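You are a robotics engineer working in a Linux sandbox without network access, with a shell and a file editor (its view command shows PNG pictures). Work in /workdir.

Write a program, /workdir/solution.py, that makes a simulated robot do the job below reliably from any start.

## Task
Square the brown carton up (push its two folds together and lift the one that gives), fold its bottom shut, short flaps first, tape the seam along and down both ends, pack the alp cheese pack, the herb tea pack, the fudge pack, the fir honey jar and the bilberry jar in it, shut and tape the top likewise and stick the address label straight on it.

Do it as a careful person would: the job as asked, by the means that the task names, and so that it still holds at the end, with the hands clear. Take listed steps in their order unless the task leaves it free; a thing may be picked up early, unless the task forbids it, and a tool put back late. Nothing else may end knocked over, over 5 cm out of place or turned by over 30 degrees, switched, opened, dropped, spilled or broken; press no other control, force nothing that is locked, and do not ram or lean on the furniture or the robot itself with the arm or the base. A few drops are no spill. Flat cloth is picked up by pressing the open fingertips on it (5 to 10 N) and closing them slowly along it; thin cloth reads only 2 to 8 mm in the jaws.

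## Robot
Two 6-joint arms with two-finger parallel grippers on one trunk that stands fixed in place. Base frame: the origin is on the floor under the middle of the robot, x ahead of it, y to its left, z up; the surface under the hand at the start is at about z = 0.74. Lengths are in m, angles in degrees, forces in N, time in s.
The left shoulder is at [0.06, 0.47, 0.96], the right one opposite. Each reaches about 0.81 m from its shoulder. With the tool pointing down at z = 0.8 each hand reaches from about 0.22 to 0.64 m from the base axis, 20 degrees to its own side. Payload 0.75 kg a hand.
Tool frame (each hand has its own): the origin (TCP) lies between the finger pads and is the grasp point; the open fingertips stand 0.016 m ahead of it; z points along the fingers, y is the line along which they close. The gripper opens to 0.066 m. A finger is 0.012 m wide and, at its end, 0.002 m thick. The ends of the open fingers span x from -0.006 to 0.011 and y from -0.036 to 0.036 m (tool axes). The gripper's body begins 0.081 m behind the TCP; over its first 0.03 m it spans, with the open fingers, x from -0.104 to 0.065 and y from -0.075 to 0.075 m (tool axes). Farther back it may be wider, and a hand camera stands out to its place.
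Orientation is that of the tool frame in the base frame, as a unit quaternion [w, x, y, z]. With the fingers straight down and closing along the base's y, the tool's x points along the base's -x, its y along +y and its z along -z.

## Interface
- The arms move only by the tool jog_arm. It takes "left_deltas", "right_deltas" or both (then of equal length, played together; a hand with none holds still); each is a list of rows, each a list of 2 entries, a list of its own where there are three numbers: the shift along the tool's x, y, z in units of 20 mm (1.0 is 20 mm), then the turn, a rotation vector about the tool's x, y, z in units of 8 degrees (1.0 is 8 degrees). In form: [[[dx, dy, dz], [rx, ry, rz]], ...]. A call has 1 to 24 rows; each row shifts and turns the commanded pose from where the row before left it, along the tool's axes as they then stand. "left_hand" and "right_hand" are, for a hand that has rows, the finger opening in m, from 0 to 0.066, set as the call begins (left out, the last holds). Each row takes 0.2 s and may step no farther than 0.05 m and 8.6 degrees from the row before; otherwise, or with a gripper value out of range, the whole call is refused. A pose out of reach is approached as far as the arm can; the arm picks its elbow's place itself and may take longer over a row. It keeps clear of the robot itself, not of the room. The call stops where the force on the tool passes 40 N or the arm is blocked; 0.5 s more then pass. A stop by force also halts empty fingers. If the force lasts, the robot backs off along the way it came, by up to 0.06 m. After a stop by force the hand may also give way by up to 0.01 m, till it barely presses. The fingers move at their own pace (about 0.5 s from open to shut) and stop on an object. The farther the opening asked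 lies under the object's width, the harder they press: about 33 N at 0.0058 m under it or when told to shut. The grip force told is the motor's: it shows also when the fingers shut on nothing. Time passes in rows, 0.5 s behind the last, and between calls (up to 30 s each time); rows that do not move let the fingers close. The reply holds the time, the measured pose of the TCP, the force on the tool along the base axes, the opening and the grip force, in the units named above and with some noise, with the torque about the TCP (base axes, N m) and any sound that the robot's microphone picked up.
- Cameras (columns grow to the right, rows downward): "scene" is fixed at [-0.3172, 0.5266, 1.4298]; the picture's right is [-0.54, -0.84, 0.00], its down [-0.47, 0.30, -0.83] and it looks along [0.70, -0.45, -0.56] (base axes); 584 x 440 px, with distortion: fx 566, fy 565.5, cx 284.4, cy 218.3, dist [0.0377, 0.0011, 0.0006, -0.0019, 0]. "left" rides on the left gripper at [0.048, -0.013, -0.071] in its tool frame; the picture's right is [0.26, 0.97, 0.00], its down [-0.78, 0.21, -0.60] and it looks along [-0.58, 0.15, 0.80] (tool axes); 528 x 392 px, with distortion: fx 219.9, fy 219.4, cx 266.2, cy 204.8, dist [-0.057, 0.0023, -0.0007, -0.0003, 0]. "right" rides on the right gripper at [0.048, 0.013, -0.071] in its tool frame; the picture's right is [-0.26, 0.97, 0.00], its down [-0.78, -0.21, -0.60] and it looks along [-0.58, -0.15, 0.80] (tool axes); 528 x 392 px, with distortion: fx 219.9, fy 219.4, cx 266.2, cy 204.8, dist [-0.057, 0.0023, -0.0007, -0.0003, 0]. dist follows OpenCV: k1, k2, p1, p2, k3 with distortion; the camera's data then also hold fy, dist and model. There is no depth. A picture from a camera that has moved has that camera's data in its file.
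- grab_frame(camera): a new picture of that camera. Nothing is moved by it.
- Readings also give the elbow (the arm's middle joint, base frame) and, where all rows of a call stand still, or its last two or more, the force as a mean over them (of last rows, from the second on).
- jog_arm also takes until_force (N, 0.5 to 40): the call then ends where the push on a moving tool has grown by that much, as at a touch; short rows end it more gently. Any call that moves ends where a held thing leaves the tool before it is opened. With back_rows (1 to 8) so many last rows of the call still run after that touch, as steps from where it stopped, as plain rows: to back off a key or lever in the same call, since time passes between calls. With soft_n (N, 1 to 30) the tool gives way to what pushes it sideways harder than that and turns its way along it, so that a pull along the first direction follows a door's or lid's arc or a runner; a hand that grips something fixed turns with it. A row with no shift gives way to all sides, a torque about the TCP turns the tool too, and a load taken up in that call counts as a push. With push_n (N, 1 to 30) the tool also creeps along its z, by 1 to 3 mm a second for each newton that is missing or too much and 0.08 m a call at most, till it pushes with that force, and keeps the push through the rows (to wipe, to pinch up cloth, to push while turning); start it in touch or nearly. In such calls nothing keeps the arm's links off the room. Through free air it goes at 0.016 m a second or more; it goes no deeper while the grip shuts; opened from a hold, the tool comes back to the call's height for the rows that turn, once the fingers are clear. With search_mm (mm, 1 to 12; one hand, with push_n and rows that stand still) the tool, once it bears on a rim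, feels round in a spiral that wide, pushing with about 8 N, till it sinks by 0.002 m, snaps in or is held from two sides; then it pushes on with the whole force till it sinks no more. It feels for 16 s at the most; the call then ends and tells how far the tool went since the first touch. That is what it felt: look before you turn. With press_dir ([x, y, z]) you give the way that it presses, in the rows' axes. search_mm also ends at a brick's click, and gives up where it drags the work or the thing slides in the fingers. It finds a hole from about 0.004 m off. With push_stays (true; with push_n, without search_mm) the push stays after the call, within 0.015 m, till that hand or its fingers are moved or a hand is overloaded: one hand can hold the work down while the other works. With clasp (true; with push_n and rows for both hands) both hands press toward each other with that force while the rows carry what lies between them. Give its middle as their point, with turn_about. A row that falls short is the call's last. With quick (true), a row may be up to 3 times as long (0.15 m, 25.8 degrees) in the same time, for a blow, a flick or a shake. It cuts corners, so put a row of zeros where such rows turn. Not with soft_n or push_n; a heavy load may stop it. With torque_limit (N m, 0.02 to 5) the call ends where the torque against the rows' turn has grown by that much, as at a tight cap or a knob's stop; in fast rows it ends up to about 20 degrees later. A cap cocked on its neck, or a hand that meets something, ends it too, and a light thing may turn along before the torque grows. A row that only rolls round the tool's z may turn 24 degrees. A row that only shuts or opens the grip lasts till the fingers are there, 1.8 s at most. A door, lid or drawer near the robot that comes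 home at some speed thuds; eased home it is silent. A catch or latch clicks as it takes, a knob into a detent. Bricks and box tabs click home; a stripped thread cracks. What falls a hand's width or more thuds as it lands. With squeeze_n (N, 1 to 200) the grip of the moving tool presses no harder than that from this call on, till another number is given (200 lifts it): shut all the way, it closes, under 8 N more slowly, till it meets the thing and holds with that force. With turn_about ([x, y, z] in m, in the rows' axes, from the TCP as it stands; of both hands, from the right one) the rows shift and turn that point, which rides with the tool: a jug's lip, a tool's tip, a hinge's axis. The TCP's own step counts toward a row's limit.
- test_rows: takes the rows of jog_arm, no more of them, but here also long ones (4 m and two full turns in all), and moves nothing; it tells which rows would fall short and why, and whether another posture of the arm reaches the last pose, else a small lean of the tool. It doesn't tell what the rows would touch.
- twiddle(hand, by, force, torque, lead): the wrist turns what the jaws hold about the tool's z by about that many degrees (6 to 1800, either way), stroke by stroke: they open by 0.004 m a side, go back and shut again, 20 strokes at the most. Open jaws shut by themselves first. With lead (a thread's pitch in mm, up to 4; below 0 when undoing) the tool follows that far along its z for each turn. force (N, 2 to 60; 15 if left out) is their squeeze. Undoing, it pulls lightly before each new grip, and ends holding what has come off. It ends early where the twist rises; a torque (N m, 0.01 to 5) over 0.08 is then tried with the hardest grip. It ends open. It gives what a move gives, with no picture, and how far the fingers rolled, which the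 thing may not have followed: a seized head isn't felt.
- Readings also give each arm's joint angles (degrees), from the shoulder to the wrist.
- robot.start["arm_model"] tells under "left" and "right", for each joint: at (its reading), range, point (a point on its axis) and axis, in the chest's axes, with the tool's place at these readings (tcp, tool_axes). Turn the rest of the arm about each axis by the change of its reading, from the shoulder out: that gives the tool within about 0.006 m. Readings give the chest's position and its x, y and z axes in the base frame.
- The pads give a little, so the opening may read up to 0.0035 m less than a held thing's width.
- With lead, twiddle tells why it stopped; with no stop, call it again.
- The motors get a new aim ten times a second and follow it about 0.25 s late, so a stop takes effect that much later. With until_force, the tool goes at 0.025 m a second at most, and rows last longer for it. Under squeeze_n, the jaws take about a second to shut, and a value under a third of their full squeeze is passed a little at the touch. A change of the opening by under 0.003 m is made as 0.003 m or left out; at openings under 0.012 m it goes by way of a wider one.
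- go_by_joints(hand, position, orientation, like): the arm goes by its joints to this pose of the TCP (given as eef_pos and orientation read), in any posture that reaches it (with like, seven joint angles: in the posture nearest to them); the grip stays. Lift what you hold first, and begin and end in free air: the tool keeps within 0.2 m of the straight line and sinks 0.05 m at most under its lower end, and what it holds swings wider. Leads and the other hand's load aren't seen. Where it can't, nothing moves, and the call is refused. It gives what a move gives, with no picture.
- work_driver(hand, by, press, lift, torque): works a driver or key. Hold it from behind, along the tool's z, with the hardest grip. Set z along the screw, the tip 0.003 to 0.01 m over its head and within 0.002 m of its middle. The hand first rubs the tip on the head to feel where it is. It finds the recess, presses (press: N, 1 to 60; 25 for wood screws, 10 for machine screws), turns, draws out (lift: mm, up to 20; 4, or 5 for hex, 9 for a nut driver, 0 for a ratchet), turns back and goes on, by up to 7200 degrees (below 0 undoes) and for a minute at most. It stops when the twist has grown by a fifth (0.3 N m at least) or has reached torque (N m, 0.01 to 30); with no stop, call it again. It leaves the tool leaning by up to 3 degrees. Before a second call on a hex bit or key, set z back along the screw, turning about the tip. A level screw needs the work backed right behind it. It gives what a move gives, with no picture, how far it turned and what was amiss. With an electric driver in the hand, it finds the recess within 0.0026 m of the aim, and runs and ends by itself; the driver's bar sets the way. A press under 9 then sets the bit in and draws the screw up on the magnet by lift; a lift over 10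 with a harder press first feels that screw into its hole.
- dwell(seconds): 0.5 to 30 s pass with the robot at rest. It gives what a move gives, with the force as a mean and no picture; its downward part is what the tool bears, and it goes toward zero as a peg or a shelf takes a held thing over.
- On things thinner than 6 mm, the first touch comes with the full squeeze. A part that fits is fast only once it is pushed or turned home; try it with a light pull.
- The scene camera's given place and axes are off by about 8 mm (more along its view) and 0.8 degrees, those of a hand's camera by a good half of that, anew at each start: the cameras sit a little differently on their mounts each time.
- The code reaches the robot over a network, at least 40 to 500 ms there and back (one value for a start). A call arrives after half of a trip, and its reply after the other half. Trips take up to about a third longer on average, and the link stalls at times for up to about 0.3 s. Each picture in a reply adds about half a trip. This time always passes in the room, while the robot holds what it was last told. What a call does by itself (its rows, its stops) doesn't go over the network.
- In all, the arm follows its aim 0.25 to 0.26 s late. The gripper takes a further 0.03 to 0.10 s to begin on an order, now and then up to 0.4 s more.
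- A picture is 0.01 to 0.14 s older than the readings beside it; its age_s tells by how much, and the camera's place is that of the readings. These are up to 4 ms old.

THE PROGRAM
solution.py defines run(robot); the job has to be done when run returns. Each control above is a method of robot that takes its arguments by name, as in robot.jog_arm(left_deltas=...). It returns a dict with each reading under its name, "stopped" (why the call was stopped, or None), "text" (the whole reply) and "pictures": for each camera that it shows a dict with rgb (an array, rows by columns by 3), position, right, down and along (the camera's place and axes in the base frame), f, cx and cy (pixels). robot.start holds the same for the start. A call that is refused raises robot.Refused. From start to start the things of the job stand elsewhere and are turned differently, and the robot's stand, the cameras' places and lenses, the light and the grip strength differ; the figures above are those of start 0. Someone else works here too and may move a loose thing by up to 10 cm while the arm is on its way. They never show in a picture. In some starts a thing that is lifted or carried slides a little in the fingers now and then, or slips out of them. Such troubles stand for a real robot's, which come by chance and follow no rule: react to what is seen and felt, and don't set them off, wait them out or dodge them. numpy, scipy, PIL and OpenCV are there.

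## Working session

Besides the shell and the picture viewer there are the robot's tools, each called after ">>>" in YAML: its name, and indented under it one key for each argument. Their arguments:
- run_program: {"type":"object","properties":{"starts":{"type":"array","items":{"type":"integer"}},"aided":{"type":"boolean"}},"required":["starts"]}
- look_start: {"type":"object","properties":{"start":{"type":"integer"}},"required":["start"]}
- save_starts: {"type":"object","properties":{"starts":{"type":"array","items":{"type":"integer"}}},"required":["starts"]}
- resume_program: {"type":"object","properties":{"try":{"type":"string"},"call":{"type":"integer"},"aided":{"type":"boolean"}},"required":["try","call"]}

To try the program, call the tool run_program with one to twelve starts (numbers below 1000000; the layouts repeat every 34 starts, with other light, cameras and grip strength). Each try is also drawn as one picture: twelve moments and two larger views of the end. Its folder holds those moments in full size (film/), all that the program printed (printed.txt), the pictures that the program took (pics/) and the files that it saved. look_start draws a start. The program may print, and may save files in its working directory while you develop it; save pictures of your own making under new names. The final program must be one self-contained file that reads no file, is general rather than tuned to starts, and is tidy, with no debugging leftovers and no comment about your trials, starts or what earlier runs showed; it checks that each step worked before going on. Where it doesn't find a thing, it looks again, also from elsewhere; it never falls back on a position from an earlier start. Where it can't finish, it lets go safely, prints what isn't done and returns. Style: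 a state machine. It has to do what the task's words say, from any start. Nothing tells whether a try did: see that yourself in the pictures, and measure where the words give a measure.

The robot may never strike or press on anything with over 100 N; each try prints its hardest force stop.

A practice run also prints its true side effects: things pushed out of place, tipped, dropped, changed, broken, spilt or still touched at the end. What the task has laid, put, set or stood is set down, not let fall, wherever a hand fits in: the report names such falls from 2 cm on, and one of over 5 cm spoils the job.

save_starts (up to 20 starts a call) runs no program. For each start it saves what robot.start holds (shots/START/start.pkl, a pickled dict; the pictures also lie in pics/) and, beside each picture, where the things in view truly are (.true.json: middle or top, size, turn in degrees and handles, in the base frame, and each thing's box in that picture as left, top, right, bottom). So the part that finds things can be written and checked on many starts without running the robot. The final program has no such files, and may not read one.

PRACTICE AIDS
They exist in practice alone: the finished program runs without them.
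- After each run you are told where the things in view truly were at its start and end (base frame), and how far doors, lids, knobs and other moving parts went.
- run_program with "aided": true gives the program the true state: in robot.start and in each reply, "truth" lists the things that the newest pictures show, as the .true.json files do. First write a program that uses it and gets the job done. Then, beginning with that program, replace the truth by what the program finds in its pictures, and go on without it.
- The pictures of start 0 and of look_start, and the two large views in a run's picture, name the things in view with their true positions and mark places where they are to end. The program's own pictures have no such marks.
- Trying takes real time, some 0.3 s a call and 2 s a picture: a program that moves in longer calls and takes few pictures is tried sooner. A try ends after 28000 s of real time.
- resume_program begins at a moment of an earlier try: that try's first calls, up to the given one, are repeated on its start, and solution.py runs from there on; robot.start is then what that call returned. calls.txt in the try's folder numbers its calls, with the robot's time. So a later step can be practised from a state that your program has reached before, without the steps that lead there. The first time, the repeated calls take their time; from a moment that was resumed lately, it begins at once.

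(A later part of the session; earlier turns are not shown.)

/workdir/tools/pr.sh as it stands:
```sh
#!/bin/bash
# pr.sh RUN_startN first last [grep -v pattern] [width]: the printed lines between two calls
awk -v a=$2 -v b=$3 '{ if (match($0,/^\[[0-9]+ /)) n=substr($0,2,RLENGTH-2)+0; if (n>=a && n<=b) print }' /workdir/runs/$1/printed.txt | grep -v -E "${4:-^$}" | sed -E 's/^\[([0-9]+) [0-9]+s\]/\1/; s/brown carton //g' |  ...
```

```bash
cd /workdir && cat src/p5_setup.py
```

```text
# ---------------------------------------------------------------- setting the carton up

PLATE = 0.18                # how far the robot's base plate reaches over the table
STANDING, SITTING = HINGES[1] + FLAP, 0.058     # the height of the carton's middle, on open flaps and on shut ones
BOTTOM_PLACE, TOP_PLACE = vec(0.355, -0.05, 153), vec(0.365, 0.005, 155)
FOLD_TRIES = (-0.002, 14), (-0.004, 19), (0, 19), (-0.003, 24), (-0.001, 24)      # the right finger's height, and the squeeze
ROLLS = (0, 180)
FLAP_GRIPS = list(itertools.product(range(-60, 61, 12), ROLLS))
LEG = 0.054                 # how far the tape runs down either end
WALL = END + ROLLER_RADIUS  # where the roller runs along an end
GUN_WEIGHT = 5
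GUN_DROOP = 48              # the gun turns in the jaws by its own weight, till its handle meets the palm
GUN_BALLS = vec((0, 0, 0.014, 0.016), (0, 0, 0.044, 0.016), (-0.03, 0.015, 0.029, 0.033), (-0.065, 0.03, 0.029, 0.033),
                *[(*(ROLL + 0.025 * heading(a))[:2], 0.029, 0.037) for a in (0, 90, 180, 270)],
                (-0.17, 0.035, 0.015, 0.02), (-0.17, 0.06, 0.015, 0.02))


def left_fold(flat, shear):
    """Where the left fold is pushed to as the walls rise, which keeps the right one within reach."""
    return FOLD - np.interp(shear, (54, 64, 84), (0, 0.25, 1)) * np.clip(flat[1, 3] + 0.095, 0, 0.095)


def left_at_fold(flat, shear, fold, along, lean, swing, roll):
    """The shut hand's fingertips push the left fold, and the wall just above it once that is steep."""
    axes = leaning(np.interp(shear, (30, 70), (lean, 42)), 90 + swing) @ spin(Z, roll)
    up = np.interp(shear, (42, 54, 74), (0, 0.007, 0.012))
    return flat @ at_tip(vec(along, fold + 0.002 + 0.4 * up - up * cos(shear), up), axes)


def right_at_fold(flat, shear, fold, along, swing, late_swing, roll):
    """The open hand's outer finger bears on the right fold, in the notch that opens between its two walls."""
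    axes = leaning(np.interp(shear, (20, 75), (15, 38)), np.interp(shear, (30, 90), (swing, late_swing)) - 90)
    edge = vec(along, fold - 0.24 - 0.17 * cos(shear), 0.004 + 0.17 * sin(shear))
    return flat @ at_tip(edge + OPEN / 2 * axes[:, 1] * np.sign(axes[2, 1]), axes @ spin(Z, roll))


def fold_ways(flat):
    """For either hand: its way while the carton is squared as a function of its options, those, and its opening."""
    stages = [(shear, left_fold(flat, shear)) for shear in (2, 30, 54, 64, 84, 110, 137)]
    return [(lambda *option: [left_at_fold(flat, *stage, *option) for stage in [(2, FOLD + 0.008)] + stages[:-2]],
             list(itertools.product((0, -0.025, 0.025), (35, 26, 18), (0, -20, 20), ROLLS)), 0),
            (lambda *option: [right_at_fold(flat, *stage, *option) for stage in [(0, FOLD - 0.008)] + stages],
             list(itertools.product((0, -0.018, 0.018), (0, -15, 15, -28), (0, -20), ROLLS)), OPEN)]


def carrying(frames, slant, roll):
    """The left hand before the carton's flap at +y, then on it as the carton goes through some frames."""
    grip = pose((0, HALF_WIDTH, HINGES[1] + 0.072), spin(Y, slant) @ axes_from(-Z, Y) @ spin(Z, roll))
    return [frames[0] @ grip @ pose(-0.05 * Z)] + [frame @ grip for frame in frames]


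def grip_dislike(slant, _):
    """Slanted far, the gripper's body nudges the flap next to the one it takes."""
    return abs(slant) / 100 + 1.2 * (abs(slant) > 50)


def standing_up(start, goal):
    """The frames through which the lying carton is turned onto its end."""
    yaw, turn = azimuth(-start[:3, 2]), azimuth(-goal[:3, 1]) - azimuth(-start[:3, 2])
    stages = [(0, 0, 0, 0), (15, 0.1, 0, 0.01), (28, 0.2, 0.07, 0.02), (40, 0.3, 0.15, 0.03), (53, 0.42, 0.3, 0.04),
              (65, 0.55, 0.45, 0.05), (85, 0.8, 0.8, 0.045), (90, 1, 1, 0.035), (90, 1, 1, 0)]
    return [pose((*(start[:2, 3] + moved * (goal - start)[:2, 3]), TABLE + lift + STANDING * sin(pitch) + SIDE * cos(pitch)),
                 spin(Z, yaw + turned * turn) @ spin(Y, pitch) @ LYING) for pitch, moved, turned, lift in stages]


def squared(flat, opened=2):
    """The frame in which the carton comes to lie as it is squared."""
    centre = carry(flat, (FOLD - 0.12 + left_fold(flat, 90) - left_fold(flat, opened)) * Y)
    return lying((*centre[:2], azimuth(flat[:3, 0])), 90)


def outline(low, high, frame):
    """Points round the foot of a cuboid."""
    sides = np.linspace(vec(*low[:2]), vec(*high[:2]), 15)
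    points = [(x, y) for x in sides[:, 0] for y in sides[[0, -1], 1]] + [(x, y) for x in sides[[0, -1], 0] for y in sides[:, 1]]
    return carry(frame, np.c_[points, np.full(len(points), 0.005)])


def flat_outline(place):
    return outline((-STANDING, -FOLD), (STANDING, FOLD), on_table(*place))


def room(points, blocks):
    return min(block.distance(points).min() for block in blocks)


def effort(move):
    """The trouble of moving a thing over the table."""
    return 0.5 * move.any() + 8 * np.linalg.norm(move * (1, 1, 0.003))


def crowding(outlines, blocks):
    """For each of some outlines, a cost that grows as it comes close to any of some blocks."""
    return 3 * np.maximum(1 - np.min([block.distance(outlines).min(-1) for block in blocks], 0) / 0.03, 0) ** 2


def gun_room(gun):
    """The room that the lying tape gun takes up, with that of the hand that takes it."""
    return gun.blocks + [Block.spanning((-0.225, -0.044, 0), (-0.125, 0.113, 0.2), gun.frame)]


def gun_grip(place, roll=180):
    return on_table(*place) @ pose((-0.196, 0.0345, 0.025), spin(Z, roll) @ DOWN)


def gun_in_hand(droop=GUN_DROOP, shift=(0, 0, 0)):
    grip = np.linalg.inv(on_table(0, 0, 0)) @ gun_grip((0, 0, 0))
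    return pose(vec(0.002, 0, 0.006) + shift, spin(Y, -droop)) @ np.linalg.inv(grip)


def roller_at(along, up, tilt):
    """The gun's frame in the carton's, with its roller over the seam, up above the top, and its handle tilted ahead."""
    return pose((along, 0, TOP + up), spin(Y, tilt) @ np.column_stack([-Z, -X, Y])) @ pose(-ROLLER)


def wrist_flex(tilt):
    """How far the roller runs beside where the motors tell, as the loaded wrist gives."""
    return np.interp(tilt, (0, 50, 58, 63), (0.001, 0.004, 0.008, 0.018))


def footprints(frames):
    """Points round the foot of the standing carton, for each of some frames."""
    frames = np.array(frames)
    points = outline((-END, -SIDE), (END, SIDE), np.eye(4)) @ np.swapaxes(frames[:, :3, :3], 1, 2) + frames[:, None, :3, 3]
    return points * (1, 1, 0) + (TABLE + 0.005) * Z


class SetUp(Cell):
    """The steps that turn the flat carton into a box that stands with its bottom up."""

    gun_home = None         # the tape gun where it belongs
    gun_slipped = False     # whether it has fallen from the hand since it was last seen
    upright = False         # whether the carton has been turned over onto its taped bottom

    def squaring_cost(self, arm, place, blocks):
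        way, options, gap = fold_ways(on_table(*place))[self.arms.index(arm)]
        return self.rate(arm, [way(*option) for option in options], blocks, gap=gap)[0].min()

    def squaring_place(self):
        """The nearest place for the flat carton at which it can be squared, once the tape gun is out of the way."""
        raised = vec(*itertools.product((-STANDING, STANDING), (-0.19, 0.23), (0.09,)))
        blocks, but_gun = self.blocks(carton=False), self.blocks(self.gun, carton=False)
        moves = vec(*itertools.product(np.arange(-6, 15, 2) / 100, np.arange(-4, 5) / 100, range(-32, 33, 8)))
        best, least, wanted = self.flat, np.inf, min(room(flat_outline(self.flat), blocks) - 0.002, 0.004)
        goal = self.work_place()

        def standing_cost(place):
            frames = standing_up(squared(on_table(*place)), goal)
            costs = self.rate(self.left, [carrying(frames, *grip) for grip in FLAP_GRIPS], [], gap=0.04)[0]
            return np.min(3 * costs + [grip_dislike(*grip) for grip in FLAP_GRIPS])

        for move in sorted(moves, key=effort):
            place = self.flat + move
            corners = carry(on_table(*place), raised)
            if effort(move) > least:
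                break
            if (corners[:, 0].min() > PLATE + 0.012 and place[0] > self.edge + 0.06 and abs(place[2]) < 32
                    and room(corners, self.fixed) > 0.005
                    and all(room(flat_outline(self.flat + share * move), but_gun) > wanted for share in (1, 0.5))):
                cost = (effort(move) + 30 * max(wanted - room(flat_outline(place), blocks), 0)
                        + sum(self.squaring_cost(arm, place, but_gun) for arm in self.arms) + standing_cost(place))
                if cost < least:
                    best, least = place, cost
        return best

    def gun_place(self, hindrance=lambda gun: 0):
        """The nearest place for the tape gun at which it can be taken for taping and is not much in the way."""
        others, (frames, costs) = self.blocks(self.gun), self.work_places()
        outlines, turning = footprints(frames), vec((max(0.37, self.edge + 0.08), -0.01, TABLE + 0.005))
        moves = vec(*itertools.product(np.arange(-8, 9, 2) / 100, np.arange(-8, 9) / 100, range(-40, 41, 8)))
        best, least = self.gun.place, np.inf
        for move in sorted(moves, key=effort):
            if effort(move) > least:
                break
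            gun = self.gun.moved(move)
            foot = placed(gun.frame, GUN)[:, 0] * (1, 1, 0) + (TABLE + 0.005) * Z
            if not self.in_reach(gun) or move.any() and (
                    room(np.vstack([foot, carry(gun.frame, [0.015 * X])]), others) < 0.012
                    or foot[:, 0].min() < max(PLATE + 0.01, self.edge - 0.03)):
                continue
            cost = effort(move) + 25 * max(0.16 - room(turning, gun.blocks), 0)
            if cost < least:
                cost += hindrance(gun) + 2 * np.min(costs + crowding(outlines, gun_room(gun)))
            if cost < least:
                best, least = gun.place, cost
        return best

    def in_reach(self, gun):
        """Whether the wrist turns far enough to take the tape gun as it is held for taping."""
        q, margin = self.right.joints(gun_grip(gun.place))
        return margin > 3 and q[5] < 0

    def homes(self):
        """The tape gun at places close enough to where it belongs, each with a cost."""
        others = self.blocks(self.gun, carton=False)
        for move in vec(*itertools.product((0, 0.014), (0, -0.012, -0.024, 0.012), range(-24, 25, 4))):
            gun = self.gun_home.moved(move)
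            if room(carry(gun.frame, [0.015 * X, ROLL + 0.055 * Y]) * (1, 1, 0) + TABLE * Z, others) > 0.01 or not move.any():
                yield gun, 0.4 * np.sum((move / (0.024, 0.024, 24)) ** 2)

    def find_gun(self):
        """Looks at the tape gun. Where somebody else has moved it, its home moves along."""
        last = self.gun.block.frame[:2, 3]
        self.find_thing(self.gun, 0.26, self.right)
        moved = self.gun.block.frame[:2, 3] - last
        if np.linalg.norm(moved) > 0.035 and not self.gun_slipped:
            self.gun_home = self.gun_home.moved(vec(*moved, 0))
        self.gun_slipped = False

    def shift_gun(self, place):
        if (place != self.gun.place).any():
            self.take_gun(0)
            self.body.move({self.right: gun_grip(place, 0)}, step=0.008, turn=2.5)
            self.gun.place = place
            self.leave_gun()

    def take_gun(self, roll):
        gun = self.gun
        self.approach({self.right: gun_grip(gun.place, roll)}, {self.right: 0.055}, {self.right: 0.09 * Z},
                      lambda: self.confirm_thing(gun))
        self.body.grip(self.right, 0, squeeze_n=200)
        if not self.holds_gun():
            raise Trouble("the tape gun's handle is not in the hand")

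    def holds_gun(self):
        return 0.013 < self.body.opening(self.right) < 0.027

    def leave_gun(self):
        self.body.grip(self.right, 0.055)
        self.body.move({self.right: shifted(self.right.target, 0.09 * Z)})
        self.find_thing(self.gun, 0.26, self.right)

    def drag_flat(self, place):
        """Presses the open fingertips on the flat carton and draws it to a place."""
        starts, ends = {}, {}
        for arm in self.arms:
            def way(along, across, roll):
                hand = at_tip(vec(along, -across * arm.mirror, 0.017), spin(Z, roll) @ DOWN)
                return [on_table(*at) @ hand for at in (self.flat, place + 0.12 * (place - self.flat))]

            options = itertools.product((0.02, -0.03, -0.09), (0.11, 0.15), (0, -60 * arm.mirror))
            starts[arm], ends[arm] = way(*self.choose(arm, way, options, self.blocks(carton=False),
                                                      lambda along, *_: 3 * abs(along), gap=0.04))
        self.approach(starts, {arm: 0.04 for arm in self.arms}, {arm: 0.05 * Z for arm in self.arms}, self.confirm_carton)
        gone = self.body.feel({arm: -Z for arm in self.arms}, 0.02)
        self.body.stay(*self.arms, push={arm: -10 * Z for arm in self.arms})
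        self.body.move({arm: shifted(ends[arm], gone[arm]) for arm in self.arms}, step=0.006, turn=1.5)
        self.body.move({arm: shifted(arm.where, 0.05 * Z) for arm in self.arms}, push={arm: 0 * Z for arm in self.arms})
        self.flat = place

    def make_room(self):
        """Shifts the tape gun and the flat carton where they would be in the way of squaring."""
        self.gun_home = self.gun_home or self.gun.moved(np.zeros(3))
        self.find_gun()
        self.find_lying()
        if self.carton:
            return
        place, others = self.squaring_place(), self.blocks(self.gun, carton=False)

        def hindrance(gun):
            if room(flat_outline(place), gun.blocks) < 0.01 and (gun.place != self.gun.place).any():
                return np.inf
            return self.squaring_cost(self.right, place, gun.blocks + others) - free

        free = self.squaring_cost(self.right, place, others)
        self.shift_gun(self.gun_place(hindrance))
        for _ in range(2):
            if not self.carton and np.any(np.abs(place - self.flat) > (0.009, 0.009, 4)):
                self.drag_flat(place)
                self.find_lying()

    def square(self):
        """Pushes the folds together and lifts the right one till the walls stand, then sets their creases."""
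        body, left, right = self.body, self.left, self.right
        opened = self.carton.shear if self.carton else 2
        if opened > 72:
            return
        flat, blocks, options = on_table(*self.flat), self.blocks(carton=False), {}
        for arm, (way, choices, gap) in zip(self.arms, fold_ways(flat)):
            liked = vec(options.get(left, choices[0])[0], choices[0][1] - 9 * (self.attempt % 2), choices[0][2])
            options[arm] = self.choose(arm, way, choices, blocks,
                                       lambda *option: np.abs(option[:3] - liked) @ (12, 0.01, 0.005), gap=gap)
        inward = {arm: arm.mirror * flat[:3, 1] for arm in self.arms}
        errors = {arm: 0 * Z for arm in self.arms}
        say(options.values())

        def hands(shear, out=0.0, up=(0, 0)):
            fold = FOLD + left_fold(flat, shear) - left_fold(flat, opened)
            return {arm: shifted(way(flat, shear, fold, *options[arm]), errors[arm] - out * inward[arm] + lift * Z)
                    for arm, way, lift in zip(self.arms, (left_at_fold, right_at_fold), up)}

        def squeeze(force, shear=0):
            return {left: (force + 2 * (shear > 54)) * inward[left] - 2 * Z,
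                    right: force * (cos(0.41 * shear) * inward[right] - sin(0.41 * shear) * Z)}

        def edge_in(out, up, force):
            """The left fingertips slide over the table, and are raised a little where they stick on it."""
            for _ in range(3):
                body.move(hands(opened, out, (0, up)), step=0.003, rest=2, push=squeeze(force, opened))
                if body.force(left)[2] < 13:
                    break
                say('stuck', body.force(left))
                errors[left] += 0.0012 * Z
                body.move(hands(opened, out + 0.005, (0, up)), step=0.004, rest=0)

        def touch(higher):
            for out, up in (0.014, 0.005), (0.01, 0.003), (0.006, 0.001):
                edge_in(out, higher + up, 0)
                body.settle(right)
            say('right high', (right.where - right.target)[2, 3])
            if (right.where - right.target)[2, 3] > 0.003:
                body.trim(right)
            edge_in(0, higher, 1)
            body.stay(left, right, rows=3, rest=2, push=squeeze(7 if opened < 15 else 3, opened))
            ahead = {arm: (arm.where - arm.target)[:3, 3] @ inward[arm] for arm in self.arms}
            say('ahead', *ahead.values(), right.tip)
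            if opened < 15 and sum(ahead.values()) > 0.01:
                raise Trouble("a finger missed its fold")
            for arm in self.arms:
                errors[arm] += np.clip(ahead[arm], -0.008, 0.008) * inward[arm]

        def gives(higher, hardest):
            touch(higher)
            body.move(hands(opened, 0, (0, higher + 0.01)), step=0.004, push=squeeze(9))
            body.stay(left, right, rows=2, rest=2, push=squeeze(hardest))
            for shear, force in (15, hardest - 2), (30, 8):
                body.move(hands(shear), step=0.012, rest=2, push=squeeze(force, shear))
            lag = sum((arm.target - arm.where)[:3, 3] @ inward[arm] for arm in self.arms)
            say('lag', round(lag, 4), wall())
            if lag < -0.014:
                raise Trouble("a finger slipped off its fold")
            if lag > 0.007:
                body.move(hands(opened), step=0.012, push=squeeze(5))
                body.move(hands(opened, 0.008), rows=3, push=squeeze(0))
            return lag <= 0.007

        starts = hands(opened, 0.008, (0.003, -0.007 if opened == 2 else 0))
        self.approach(starts, {left: 0, right: OPEN}, {arm: -0.07 * starts[arm][:3, 2] for arm in self.arms},
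                      self.confirm_carton, 0.012)
        if opened == 2:
            for arm, gone in body.feel({left: -Z, right: -Z}, 0.016).items():
                errors[arm] += gone + 0.003 * Z
            say('table', *errors.values())
            if max(errors[left][2], errors[right][2]) > 0.0055:
                raise Trouble("a finger came down on the carton")
        if opened >= 15:
            touch(-0.006)
        elif not any(gives(*way) for way in FOLD_TRIES[self.attempt:self.attempt + 2]):
            raise Trouble("the folds do not give")
        for shear, force in (42, 6), (54, 4), (64, 4), (74, 3), (84, 3):
            if shear > opened:
                body.move(hands(shear), step=0.012, rest=0, push=squeeze(force, shear))
        for force in 6, 9, 12, 15:
            body.stay(left, right, rows=3, rest=2, push={left: 0 * Z, right: inward[right] - force * Z})
            say('press', force, body.force(right))
            if body.force(right)[2] > 8.5:
                break
        body.move({left: [shifted(left.target, up * Z - out * inward[left])
                          for out, up in ((0.018, -0.008), (0.022, -0.004), (0.03, 0.05))]}, step=0.01)
        self.carton = Carton(squared(flat, opened))
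        self.travel({left: RESTING})
        self.bend_walls(lambda shear: hands(shear)[right], 84, 137, 24)

    def bend_walls(self, hand, start, extreme, hold):
        """Leads the top corner on past square and keeps it there for some rows, while the creases take a set."""
        self.body.move({self.right: [hand(shear) for shear in np.linspace(start, extreme, 5)[1:]]}, step=0.012,
                       rest=hold, push={self.right: max(self.right.push[2], -8) * Z})
        back = [shifted(hand(90 + share * (extreme - 90)), up * Z)
                for share, up in ((0.68, 0.001), (0.35, 0.003), (0.05, 0.012), (-0.15, 0.04))]
        self.body.move({self.right: back}, step=0.015, push={self.right: 0 * Z})

    def true_up(self):
        """Bends the walls again, one way or the other, till they stand square by themselves."""
        right = self.right
        for hold in 40, 80, 0:
            self.find_lying()
            opened, flat = self.carton.shear if self.carton else 0, on_table(*self.flat)
            if opened < 72:
                raise Trouble("the walls have sunk back", then="make_room")
            if abs(opened - 92) < (3.5 if hold and not self.attempt else 6 + self.attempt):
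                return
            if not hold:
                raise Trouble("the walls do not stay square")
            extreme = 137 if opened < 90 else 50

            def hand(shear, *option):
                return right_at_fold(flat, shear, FOLD + 0.008, *option) @ pose(-0.003 * Z)

            option = self.choose(right, lambda *option: [hand(shear, *option) for shear in np.linspace(opened, extreme, 4)],
                                 fold_ways(flat)[1][1], self.blocks(carton=False), lambda along, *_: 20 * abs(along), gap=OPEN)
            self.travel({self.left: RESTING})
            self.approach({right: shifted(hand(opened, *option), 0.005 * Z)}, {right: OPEN}, {right: 0.04 * Z}, self.confirm_carton)
            self.body.move({right: hand(opened, *option)}, rows=4, push={right: -6 * Z})
            self.bend_walls(lambda shear: hand(shear, *option), opened, extreme, hold)
            self.carton.shear = 90

    def taping_costs(self, frames):
        """How hard it is for the right arm to tape a carton in each of some frames."""
        stages = [(-WALL - 0.04, -0.02, 0), (-WALL, -LEG, -3), (0, 0.012, 15), (0.152, 0.012, 58), (WALL, -0.012, 63),
                  (WALL, -LEG, 63), (WALL + 0.04, -0.01, 40), (WALL + 0.02, 0.05, 25)]
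        guns = np.array(frames)[:, None] @ np.array([shifted(roller_at(*stage), -1.45 * wrist_flex(stage[2]) * Y) for stage in stages])
        grips = [gun_in_hand(GUN_DROOP + more) for more in (-2, 6)] if self.held is None else [self.held]
        hands = guns[:, :, None] @ np.linalg.inv(grips)
        margins = self.right.joints(hands.reshape(-1, 4, 4))[1].reshape(len(guns), -1).min(1)
        balls = GUN_BALLS[:, :3] @ np.swapaxes(guns[..., :3, :3], -1, -2) + guns[..., None, :3, 3]
        clear = np.min([(block.distance(balls) - GUN_BALLS[:, 3]).min((1, 2))
                        for block in self.blocks(self.gun, carton=False) + ROBOT_BLOCKS], 0)
        return np.maximum(1 - margins / 10, 0) ** 2 + np.maximum(1 - clear / 0.015, 0) ** 2

    def standing_costs(self, frames):
        """How bad some frames are for the carton to stand in, the tape gun's place apart."""
        return (crowding(footprints(frames), self.blocks(self.gun, carton=False))
                + np.maximum((self.edge + 0.09 - np.array(frames)[:, 0, 3]) / 0.025, 0) ** 2)

    def work_places(self):
        """Frames in which the carton stands near the middle and is easy to tape, and how much worse each is than the best."""
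        wanted, height = (TOP_PLACE, SITTING) if self.upright else (BOTTOM_PLACE, STANDING)
        places = vec(*itertools.product(np.arange(33, 44) / 100, np.arange(-10, 9) / 100, range(140, 165, 5)))
        frames = pose(np.c_[places[:, :2], np.full(len(places), TABLE + height)], spin(Z, places[:, 2]))
        costs = self.taping_costs(frames) + self.standing_costs(frames) + np.linalg.norm((places - wanted) * (6, 4, 0.015), axis=1)
        costs -= costs.min()
        return frames[costs < 3], costs[costs < 3]

    def work_place(self):
        """The frame in which the carton is to be worked on. It leaves room to take the tape gun and to put it back."""
        frames, costs = self.work_places()
        outlines = footprints(frames)
        if self.upright:
            costs += np.min([cost + crowding(outlines, gun_room(gun)) for gun, cost in self.homes()], 0).clip(0, 1.5)
        return frames[np.argmin(costs + crowding(outlines, gun_room(self.gun)))]

    def carry_carton(self, frames):
        """Takes the carton by its flap at +y, leads it through some frames and sets it down in the last of them."""
        body, left = self.body, self.left
        self.travel({self.right: RESTING})
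        poses = carrying(frames, *self.choose(left, lambda *grip: carrying(frames, *grip), FLAP_GRIPS, self.blocks(carton=False),
                                              grip_dislike, gap=0.04, other=self.right.balls(RESTING)))
        self.approach({left: poses[1]}, {left: 0.04}, {left: (poses[0] - poses[1])[:3, 3]}, self.confirm_carton)
        body.grip(left, 0, squeeze_n=200)
        if not 0.0005 < body.opening(left) < 0.006:
            raise Trouble("the flap is not in the hand")
        try:
            body.move({left: poses[2:4]}, step=0.015, turn=4, rest=0, push={left: 1.5 * Z})
            body.move({left: poses[4:-1]}, step=0.015, turn=4, rest=3)
        finally:
            self.carton.frame = frames[np.argmin(np.linalg.norm(np.array(poses[1:])[:, :3, 3] - left.where[:3, 3], axis=1))]
        body.move({left: shifted(poses[-1], 0.003 * Z)}, step=0.006, rest=2, push={left: 0 * Z})
        body.grip(left, 0.03)
        body.move({left: shifted(left.target @ pose(-0.06 * Z), 0.02 * Z)}, step=0.015)

    def stand_up(self):
        """Takes the lying carton by its uppermost bottom flap and stands it on its other end."""
        goal = self.work_place()
        self.carry_carton(standing_up(self.carton.frame, goal))
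        self.carton = Carton(goal, self.carton.shear)
        self.inspect(0.025)

    def find_fallen(self):
        """After a mishap, finds out how the carton has come to rest, and names the state to go on with."""
        centre, seam = self.carton.frame[:2, 3], 130 + wrap(azimuth(self.carton.frame[:3, 0]) - 130, 180)
        guesses = [("true_up", Carton(lying((*centre, self.flat[2] + turn), 90))) for turn in (0, 60)]
        guesses += [("fold_short_flaps", Carton(on_table(*centre, yaw) @ pose(STANDING * Z))) for yaw in (seam, 140)]
        state, self.carton = self.likeliest(guesses)
        if state == "true_up":
            self.flat = flat_of(self.carton)
        return state
```

```bash
cd /workdir && ls runs | tail -14; bash tools/pr.sh 079_start53 0 127 '^$' 220 | head -90
```

```text
078_start8
078_start9
079_start34
079_start35
079_start36
079_start37
079_start40
079_start41
079_start48
079_start52
079_start53
079_start58
079_start66
079_start67
0 survey
40 gather
43 thing herb tea pack [0.6 0.37 -32.745] ([0.594, 0.365, 0.762], -34.0)
While trying to bring the goods within easy reach: the left arm has no way to get there.
43 TROUBLE [('gather', 2463), ('shift_thing', 2452), ('take', 2416)]
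47 gather
50 thing herb tea pack [0.6 0.37 -32.843] ([0.594, 0.365, 0.762], -34.0)
While trying to bring the goods within easy reach: the left arm has no way to get there.
50 TROUBLE [('gather', 2463), ('shift_thing', 2452), ('take', 2416)]
54 gather
57 thing herb tea pack [0.6 0.371 -33.126] ([0.594, 0.365, 0.762], -34.0)
While trying to bring the goods within easy reach: the left arm has no way to get there.
57 TROUBLE [('gather', 2463), ('shift_thing', 2452), ('take', 2416)]
61 gather
61 make_room
64 thing tape gun [0.706 -0.229 0.264] ([0.55, -0.18, 0.769], -1.0)
68 flat [0.467 0.11 5.103] 0.63
68 box [0.468 0.11 0.746] az 95 sh 3 [-0 -0 -0 0] sup 0.92 | true [0.459 0.091 0.744] az 95 up -0.40 bW178 lW2 rW2
68 box [0.468 0.11 0.746] az 95 sh 3 [-0 -1 -1 1] sup 0.92 | true [0.459 0.091 0.744] az 95 up -0.40 bW178 lW2 rW2
73 confirm carton [-0.002 -0.001] 0.71 165
88 flat [0.425 0.082 6.136] 0.63
88 box [0.425 0.082 0.745] az 96 sh 2 [0 -1 0 0] sup 0.90 | true [0.418 0.096 0.715] az 96 up -0.00 bW178 lW2
88 box [0.426 0.083 0.745] az 96 sh 2 [0 -1 0 1] sup 0.85 | true [0.418 0.096 0.715] az 96 up -0.00 bW178 lW2
88 square
88 dict_values([(-0.025, 26, 20, 0), (-0.018, 0, 0, 0)])
While trying to square the carton up: a goal is out of reach.
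88 TROUBLE [('square', 1714), ('approach', 1369), ('travel', 1146)]
92 make_room
95 thing tape gun [0.705 -0.231 -0.944] ([0.55, -0.18, 0.769], -1.0)
99 flat [0.426 0.082 6.154] 0.64
99 box [0.425 0.083 0.745] az 96 sh 2 [0 -1 0 0] sup 0.91 | true [0.418 0.096 0.715] az 96 up -0.00 bW178 lW2
99 box [0.425 0.083 0.745] az 96 sh 2 [0 -2 1 1] sup 0.92 | true [0.418 0.096 0.715] az 96 up -0.00 bW178 lW2
99 square
99 dict_values([(-0.025, 26, 20, 0), (-0.018, -15, 0, 0)])
While trying to square the carton up: a goal is out of reach.
99 TROUBLE [('square', 1714), ('approach', 1369), ('travel', 1146)]
103 make_room
106 thing tape gun [0.705 -0.231 -0.959] ([0.55, -0.18, 0.769], -1.0)
110 flat [0.425 0.082 6.182] 0.64
110 box [0.425 0.083 0.745] az 96 sh 2 [0 -1 0 0] sup 0.91 | true [0.418 0.096 0.715] az 96 up -0.00 bW178 lW2
110 box [0.425 0.083 0.745] az 96 sh 2 [0 -2 1 1] sup 0.91 | true [0.418 0.096 0.715] az 96 up -0.00 bW178 lW2
110 square
110 dict_values([(-0.025, 26, 20, 0), (-0.018, 0, 0, 0)])
While trying to square the carton up: a goal is out of reach.
110 TROUBLE [('square', 1714), ('approach', 1369), ('travel', 1146)]
114 make_room
117 thing tape gun [0.705 -0.231 -0.953] ([0.55, -0.18, 0.769], -1.0)
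121 flat [0.425 0.082 6.16 ] 0.63
121 box [0.425 0.083 0.745] az 96 sh 2 [0 -1 0 1] sup 0.92 | true [0.418 0.096 0.715] az 96 up -0.00 bW178 lW2
121 box [0.425 0.083 0.745] az 96 sh 2 [0 -1 1 1] sup 0.90 | true [0.418 0.096 0.715] az 96 up -0.00 bW178 lW2
121 square
121 dict_values([(-0.025, 26, 20, 0), (-0.018, -15, 0, 0)])
While trying to square the carton up: a goal is out of reach.
121 TROUBLE [('square', 1714), ('approach', 1369), ('travel', 1146)]
125 give_up
Giving up at the carton's bottom, with 0 of 5 goods packed. Not done: square the carton up, and all that follows it.
127 end
calls 127 real 271s cpu 32s
                                                                                                                                                                                                                            
```

```bash
cd /workdir && ls runs/079_start53; cat tools/off.py
```

```text
calls.txt
extra.pkl
film
film.png
log.pkl
pics
printed.txt
shots.pkl
snap_0.pkl
snap_103.pkl
snap_110.pkl
snap_114.pkl
snap_121.pkl
snap_125.pkl
snap_127.pkl
snap_40.pkl
snap_47.pkl
snap_54.pkl
snap_61.pkl
snap_88.pkl
snap_92.pkl
snap_99.pkl
solution.py
"""offline access to a run's pictures"""
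import sys,glob,json,pickle,time,os
exec(''.join(open(f).read() for f in sorted(glob.glob('/workdir/src/p[0-9]_*.py'))))
np.set_printoptions(precision=3,suppress=True,linewidth=220)
def rawpic(f):
    d=json.load(open(f[:-4]+'.json')); d['rgb']=cv2.imread(f)[...,::-1].copy(); return d
class Rig:
    def __init__(s,run):
        s.dir=f'/workdir/runs/{run}'; s.shots=pickle.load(open(s.dir+'/shots.pkl','rb'))
        files=sorted((f for f in glob.glob(s.dir+'/pics/*.png') if not os.path.basename(f).startswith('000_')),key=lambda f:int(os.path.basename(f).split('_')[0]))
        s.files=files[len(files)-len(s.shots):]
        s.arms=[Arm('left'),Arm('right')]; s.cams=[Camera('left',s.arms[0]),Camera('right',s.arms[1]),Camera('scene')]
        s.truth={t['name']:t for e in s.shots for t in e['truth'] or []}
    def view(s,k):
        e=s.shots[k]
        for a,q,l in zip(s.arms,e['read'],e['load']): a.read=q; a.load=l
        v=View([c for c in s.cams if c.name==e['cam']][0],rawpic(s.files[k]),s.arms,e['gap']); v.truth={t['name']:t for t in e['truth'] or []}; v.n=e['n']; return v
def flat_true(T):
    c=T['brown carton']; a=c['yaw']+90; return np.r_[(vec(*c['centre'])-0.085*heading(a+90))[:2],a]
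def draw(v,shapes,colour=None,col=(255,0,255)):
    im=v.rgb[...,::-1].copy()
    if colour: im=(im*(0.35+0.65*v.likeness(colour)[...,None])).astype(np.uint8)
    im[(v.open==0)&(np.indices(v.open.shape).sum(0)%4==0)]=(160,60,0)
    for sh in shapes:
        f,p,w=rim_marks(sh,0.006); loc=placed(np.linalg.inv(v.frame()),sh); P=np.einsum('nk,nkj->nj',p,loc[f]); u=v.pixels(P)
        ok=(P[:,2]>0.02)&(first_hit(loc,v.rays(u))>P[:,2]-0.006)
        for x,y in u[ok]:
            if 0<=x<im.shape[1]-1 and 0<=y<im.shape[0]-1: cv2.circle(im,(int(round(x*8)),int(round(y*8))),7,col,-1,cv2.LINE_AA,3)
    return im
def sheet(ims,cols,scale=0.6,name='/workdir/tmp/m.png'):
    w,h=int(528*scale),int(392*scale); ims=[cv2.resize(i,(w,h),interpolation=cv2.INTER_AREA) for i in ims]; ims+=[ims[0]*0]*(-len(ims)%cols)
    cv2.imwrite(name,np.vstack([np.hstack(ims[i:i+cols]) for i in range(0,len(ims),cols)]))
def survey(st):
    cal=pickle.load(open('/workdir/tmp/cal.pkl','rb'))[st]; r=Rig(f'044_start{st}')
    for a,o in zip(r.arms,cal[0]): a.offsets=o
    for c,(k,t) in zip(r.cams,cal[1]): c.correction,c.table_colour=k,t
    r.V=[r.view(k) for k in range(len(r.shots))]; r.flat=cal[2]; r.fix=on_table(*cal[2])@np.linalg.inv(on_table(*flat_true(r.truth))); return r
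def crop(v,shapes,centre,size=0.2,out=380,colour=None):
    loc=within(v.frame(),centre); u=v.pixels(loc); k=out/(2*size*v.focus[0]/np.linalg.norm(loc)); M=np.array([[k,0,out/2-k*u[0]],[0,k,out/2-k*u[1]]])
    im=v.rgb[...,::-1]
    if colour: im=(im*(0.35+0.65*v.likeness(colour)[...,None])).astype(np.uint8)
    im=cv2.warpAffine(np.ascontiguousarray(im),M,(out,out),flags=cv2.INTER_CUBIC)
    for sh in shapes:
        f,p,w=rim_marks(sh,size/35); L=placed(np.linalg.inv(v.frame()),sh); P=np.einsum('nk,nkj->nj',p,L[f]); q=v.pixels(P)
        ok=(P[:,2]>0.02)&(first_hit(L,v.rays(q))>P[:,2]-0.004)
        for x,y in np.clip(q[ok]*k+M[:,2],-99,9999): cv2.circle(im,(int(x*8),int(y*8)),7,(255,255,0),-1,cv2.LINE_AA,3)
    return im
def tiles(ims,cols,name='/workdir/tmp/m.png'):
    ims=list(ims)+[ims[0]*0]*(-len(ims)%cols); cv2.imwrite(name,np.vstack([np.hstack(ims[i:i+cols]) for i in range(0,len(ims),cols)]))
def nearest(V,p,n):
    def cost(v):
        loc=within(v.frame(),p); return np.linalg.norm(loc)/v.focus[0]*220+9*(v.sample(v.open,v.pixels(loc)[None])[0]<.9 or loc[2]<0)+0.2*np.linalg.norm(loc[:2])/np.linalg.norm(loc)
    return sorted(V,key=cost)[:n]
import types
def fake(st,cls):
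    sys.path.insert(0,'/workdir/tools'); import layouts as LY
    L=pickle.load(open('/workdir/tmp/lay.pkl','rb'))[st]; T={**L['T'],**LY.layout(st)}; c=cls(types.SimpleNamespace(start=pickle.load(open(f'/workdir/shots/{st}/start.pkl','rb'))))
    o,_,_,a=LY.carton(T); c.flat=np.r_[o,a]; c.loose=[]; c.missing=[]
    for g in c.goods+[c.gun,c.label]:
        t=T.get(g.name if g is not c.gun else 'red tape gun')
        if not t: c.missing.append(g.name); continue
        F=on_table(*t['centre'][:2],t['yaw']+90*(g is c.label))
        if g is c.gun: F=F@pose((0.141,-0.051,0))
        g.place=np.r_[F[:2,3],wrap(azimuth(F[:3,0]))]; c.loose.append(g)
    foot=T['leaflet']['centre'][0]-0.115 if 'leaflet' in T else 0.66
    c.edge=foot-0.42; c.fixed=[Block.spanning((0,-0.36,-0.1),(0.2,0.36,0.31),pose((foot-0.01,0,TABLE),spin(Y,22)))]
    if L['leaflet'] is not None: c.edge=L['edge']; c.fixed[0].frame=L['leaflet']
    M=pickle.load(open('/workdir/tmp/lay2.pkl','rb'))[st]
    if L['leaflet'] is None:
        if 'leaflet' not in T:
            foot=max(M['leaflet'][0,3]-0.12,max(g.place[0] for g in c.goods)+0.07,c.flat[0]+0.24); c.fixed=[Block.spanning((0,-0.36,-0.1),(0.2,0.36,0.31),pose((foot-0.01,0,TABLE),spin(Y,22)))]
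        c.edge=M['edge']
    if c.gun.place is None and M['gun'] is not None: c.gun.place=M['gun']; c.loose.append(c.gun)
    if c.gun.place is None: c.gun.place=c.flat+(0.18,-0.34,0); c.gun.place[2]=0; c.loose.append(c.gun)
    c.gun_home=None
    for a in c.arms: a.aim=RESTING.copy()
    return c
class _Load(pickle.Unpickler):
    def persistent_load(s,name): return None if name=='tap' else globals()[name]
def snap(run,n): return _Load(open(f'/workdir/runs/{run}/snap_{n}.pkl','rb')).load()
def say(*a): print(' '.join(' '.join(map(str,a)).split()).replace('[ ','[').replace('. ',' ').replace('.]',']'))
def rig(run):
    r=Rig(run); ex=pickle.load(open(r.dir+'/extra.pkl','rb'))
    for a,o in zip(r.arms,ex['offsets']): a.offsets=o
    for c,(k,t) in zip(r.cams,ex['cams']): c.correction,c.table_colour=k,t
    r.fits=ex['fits']; r.upto=lambda n,k=3:[r.view(i) for i in [i for i,e in enumerate(r.shots) if e['n']<=n][-k:]]; return r
```

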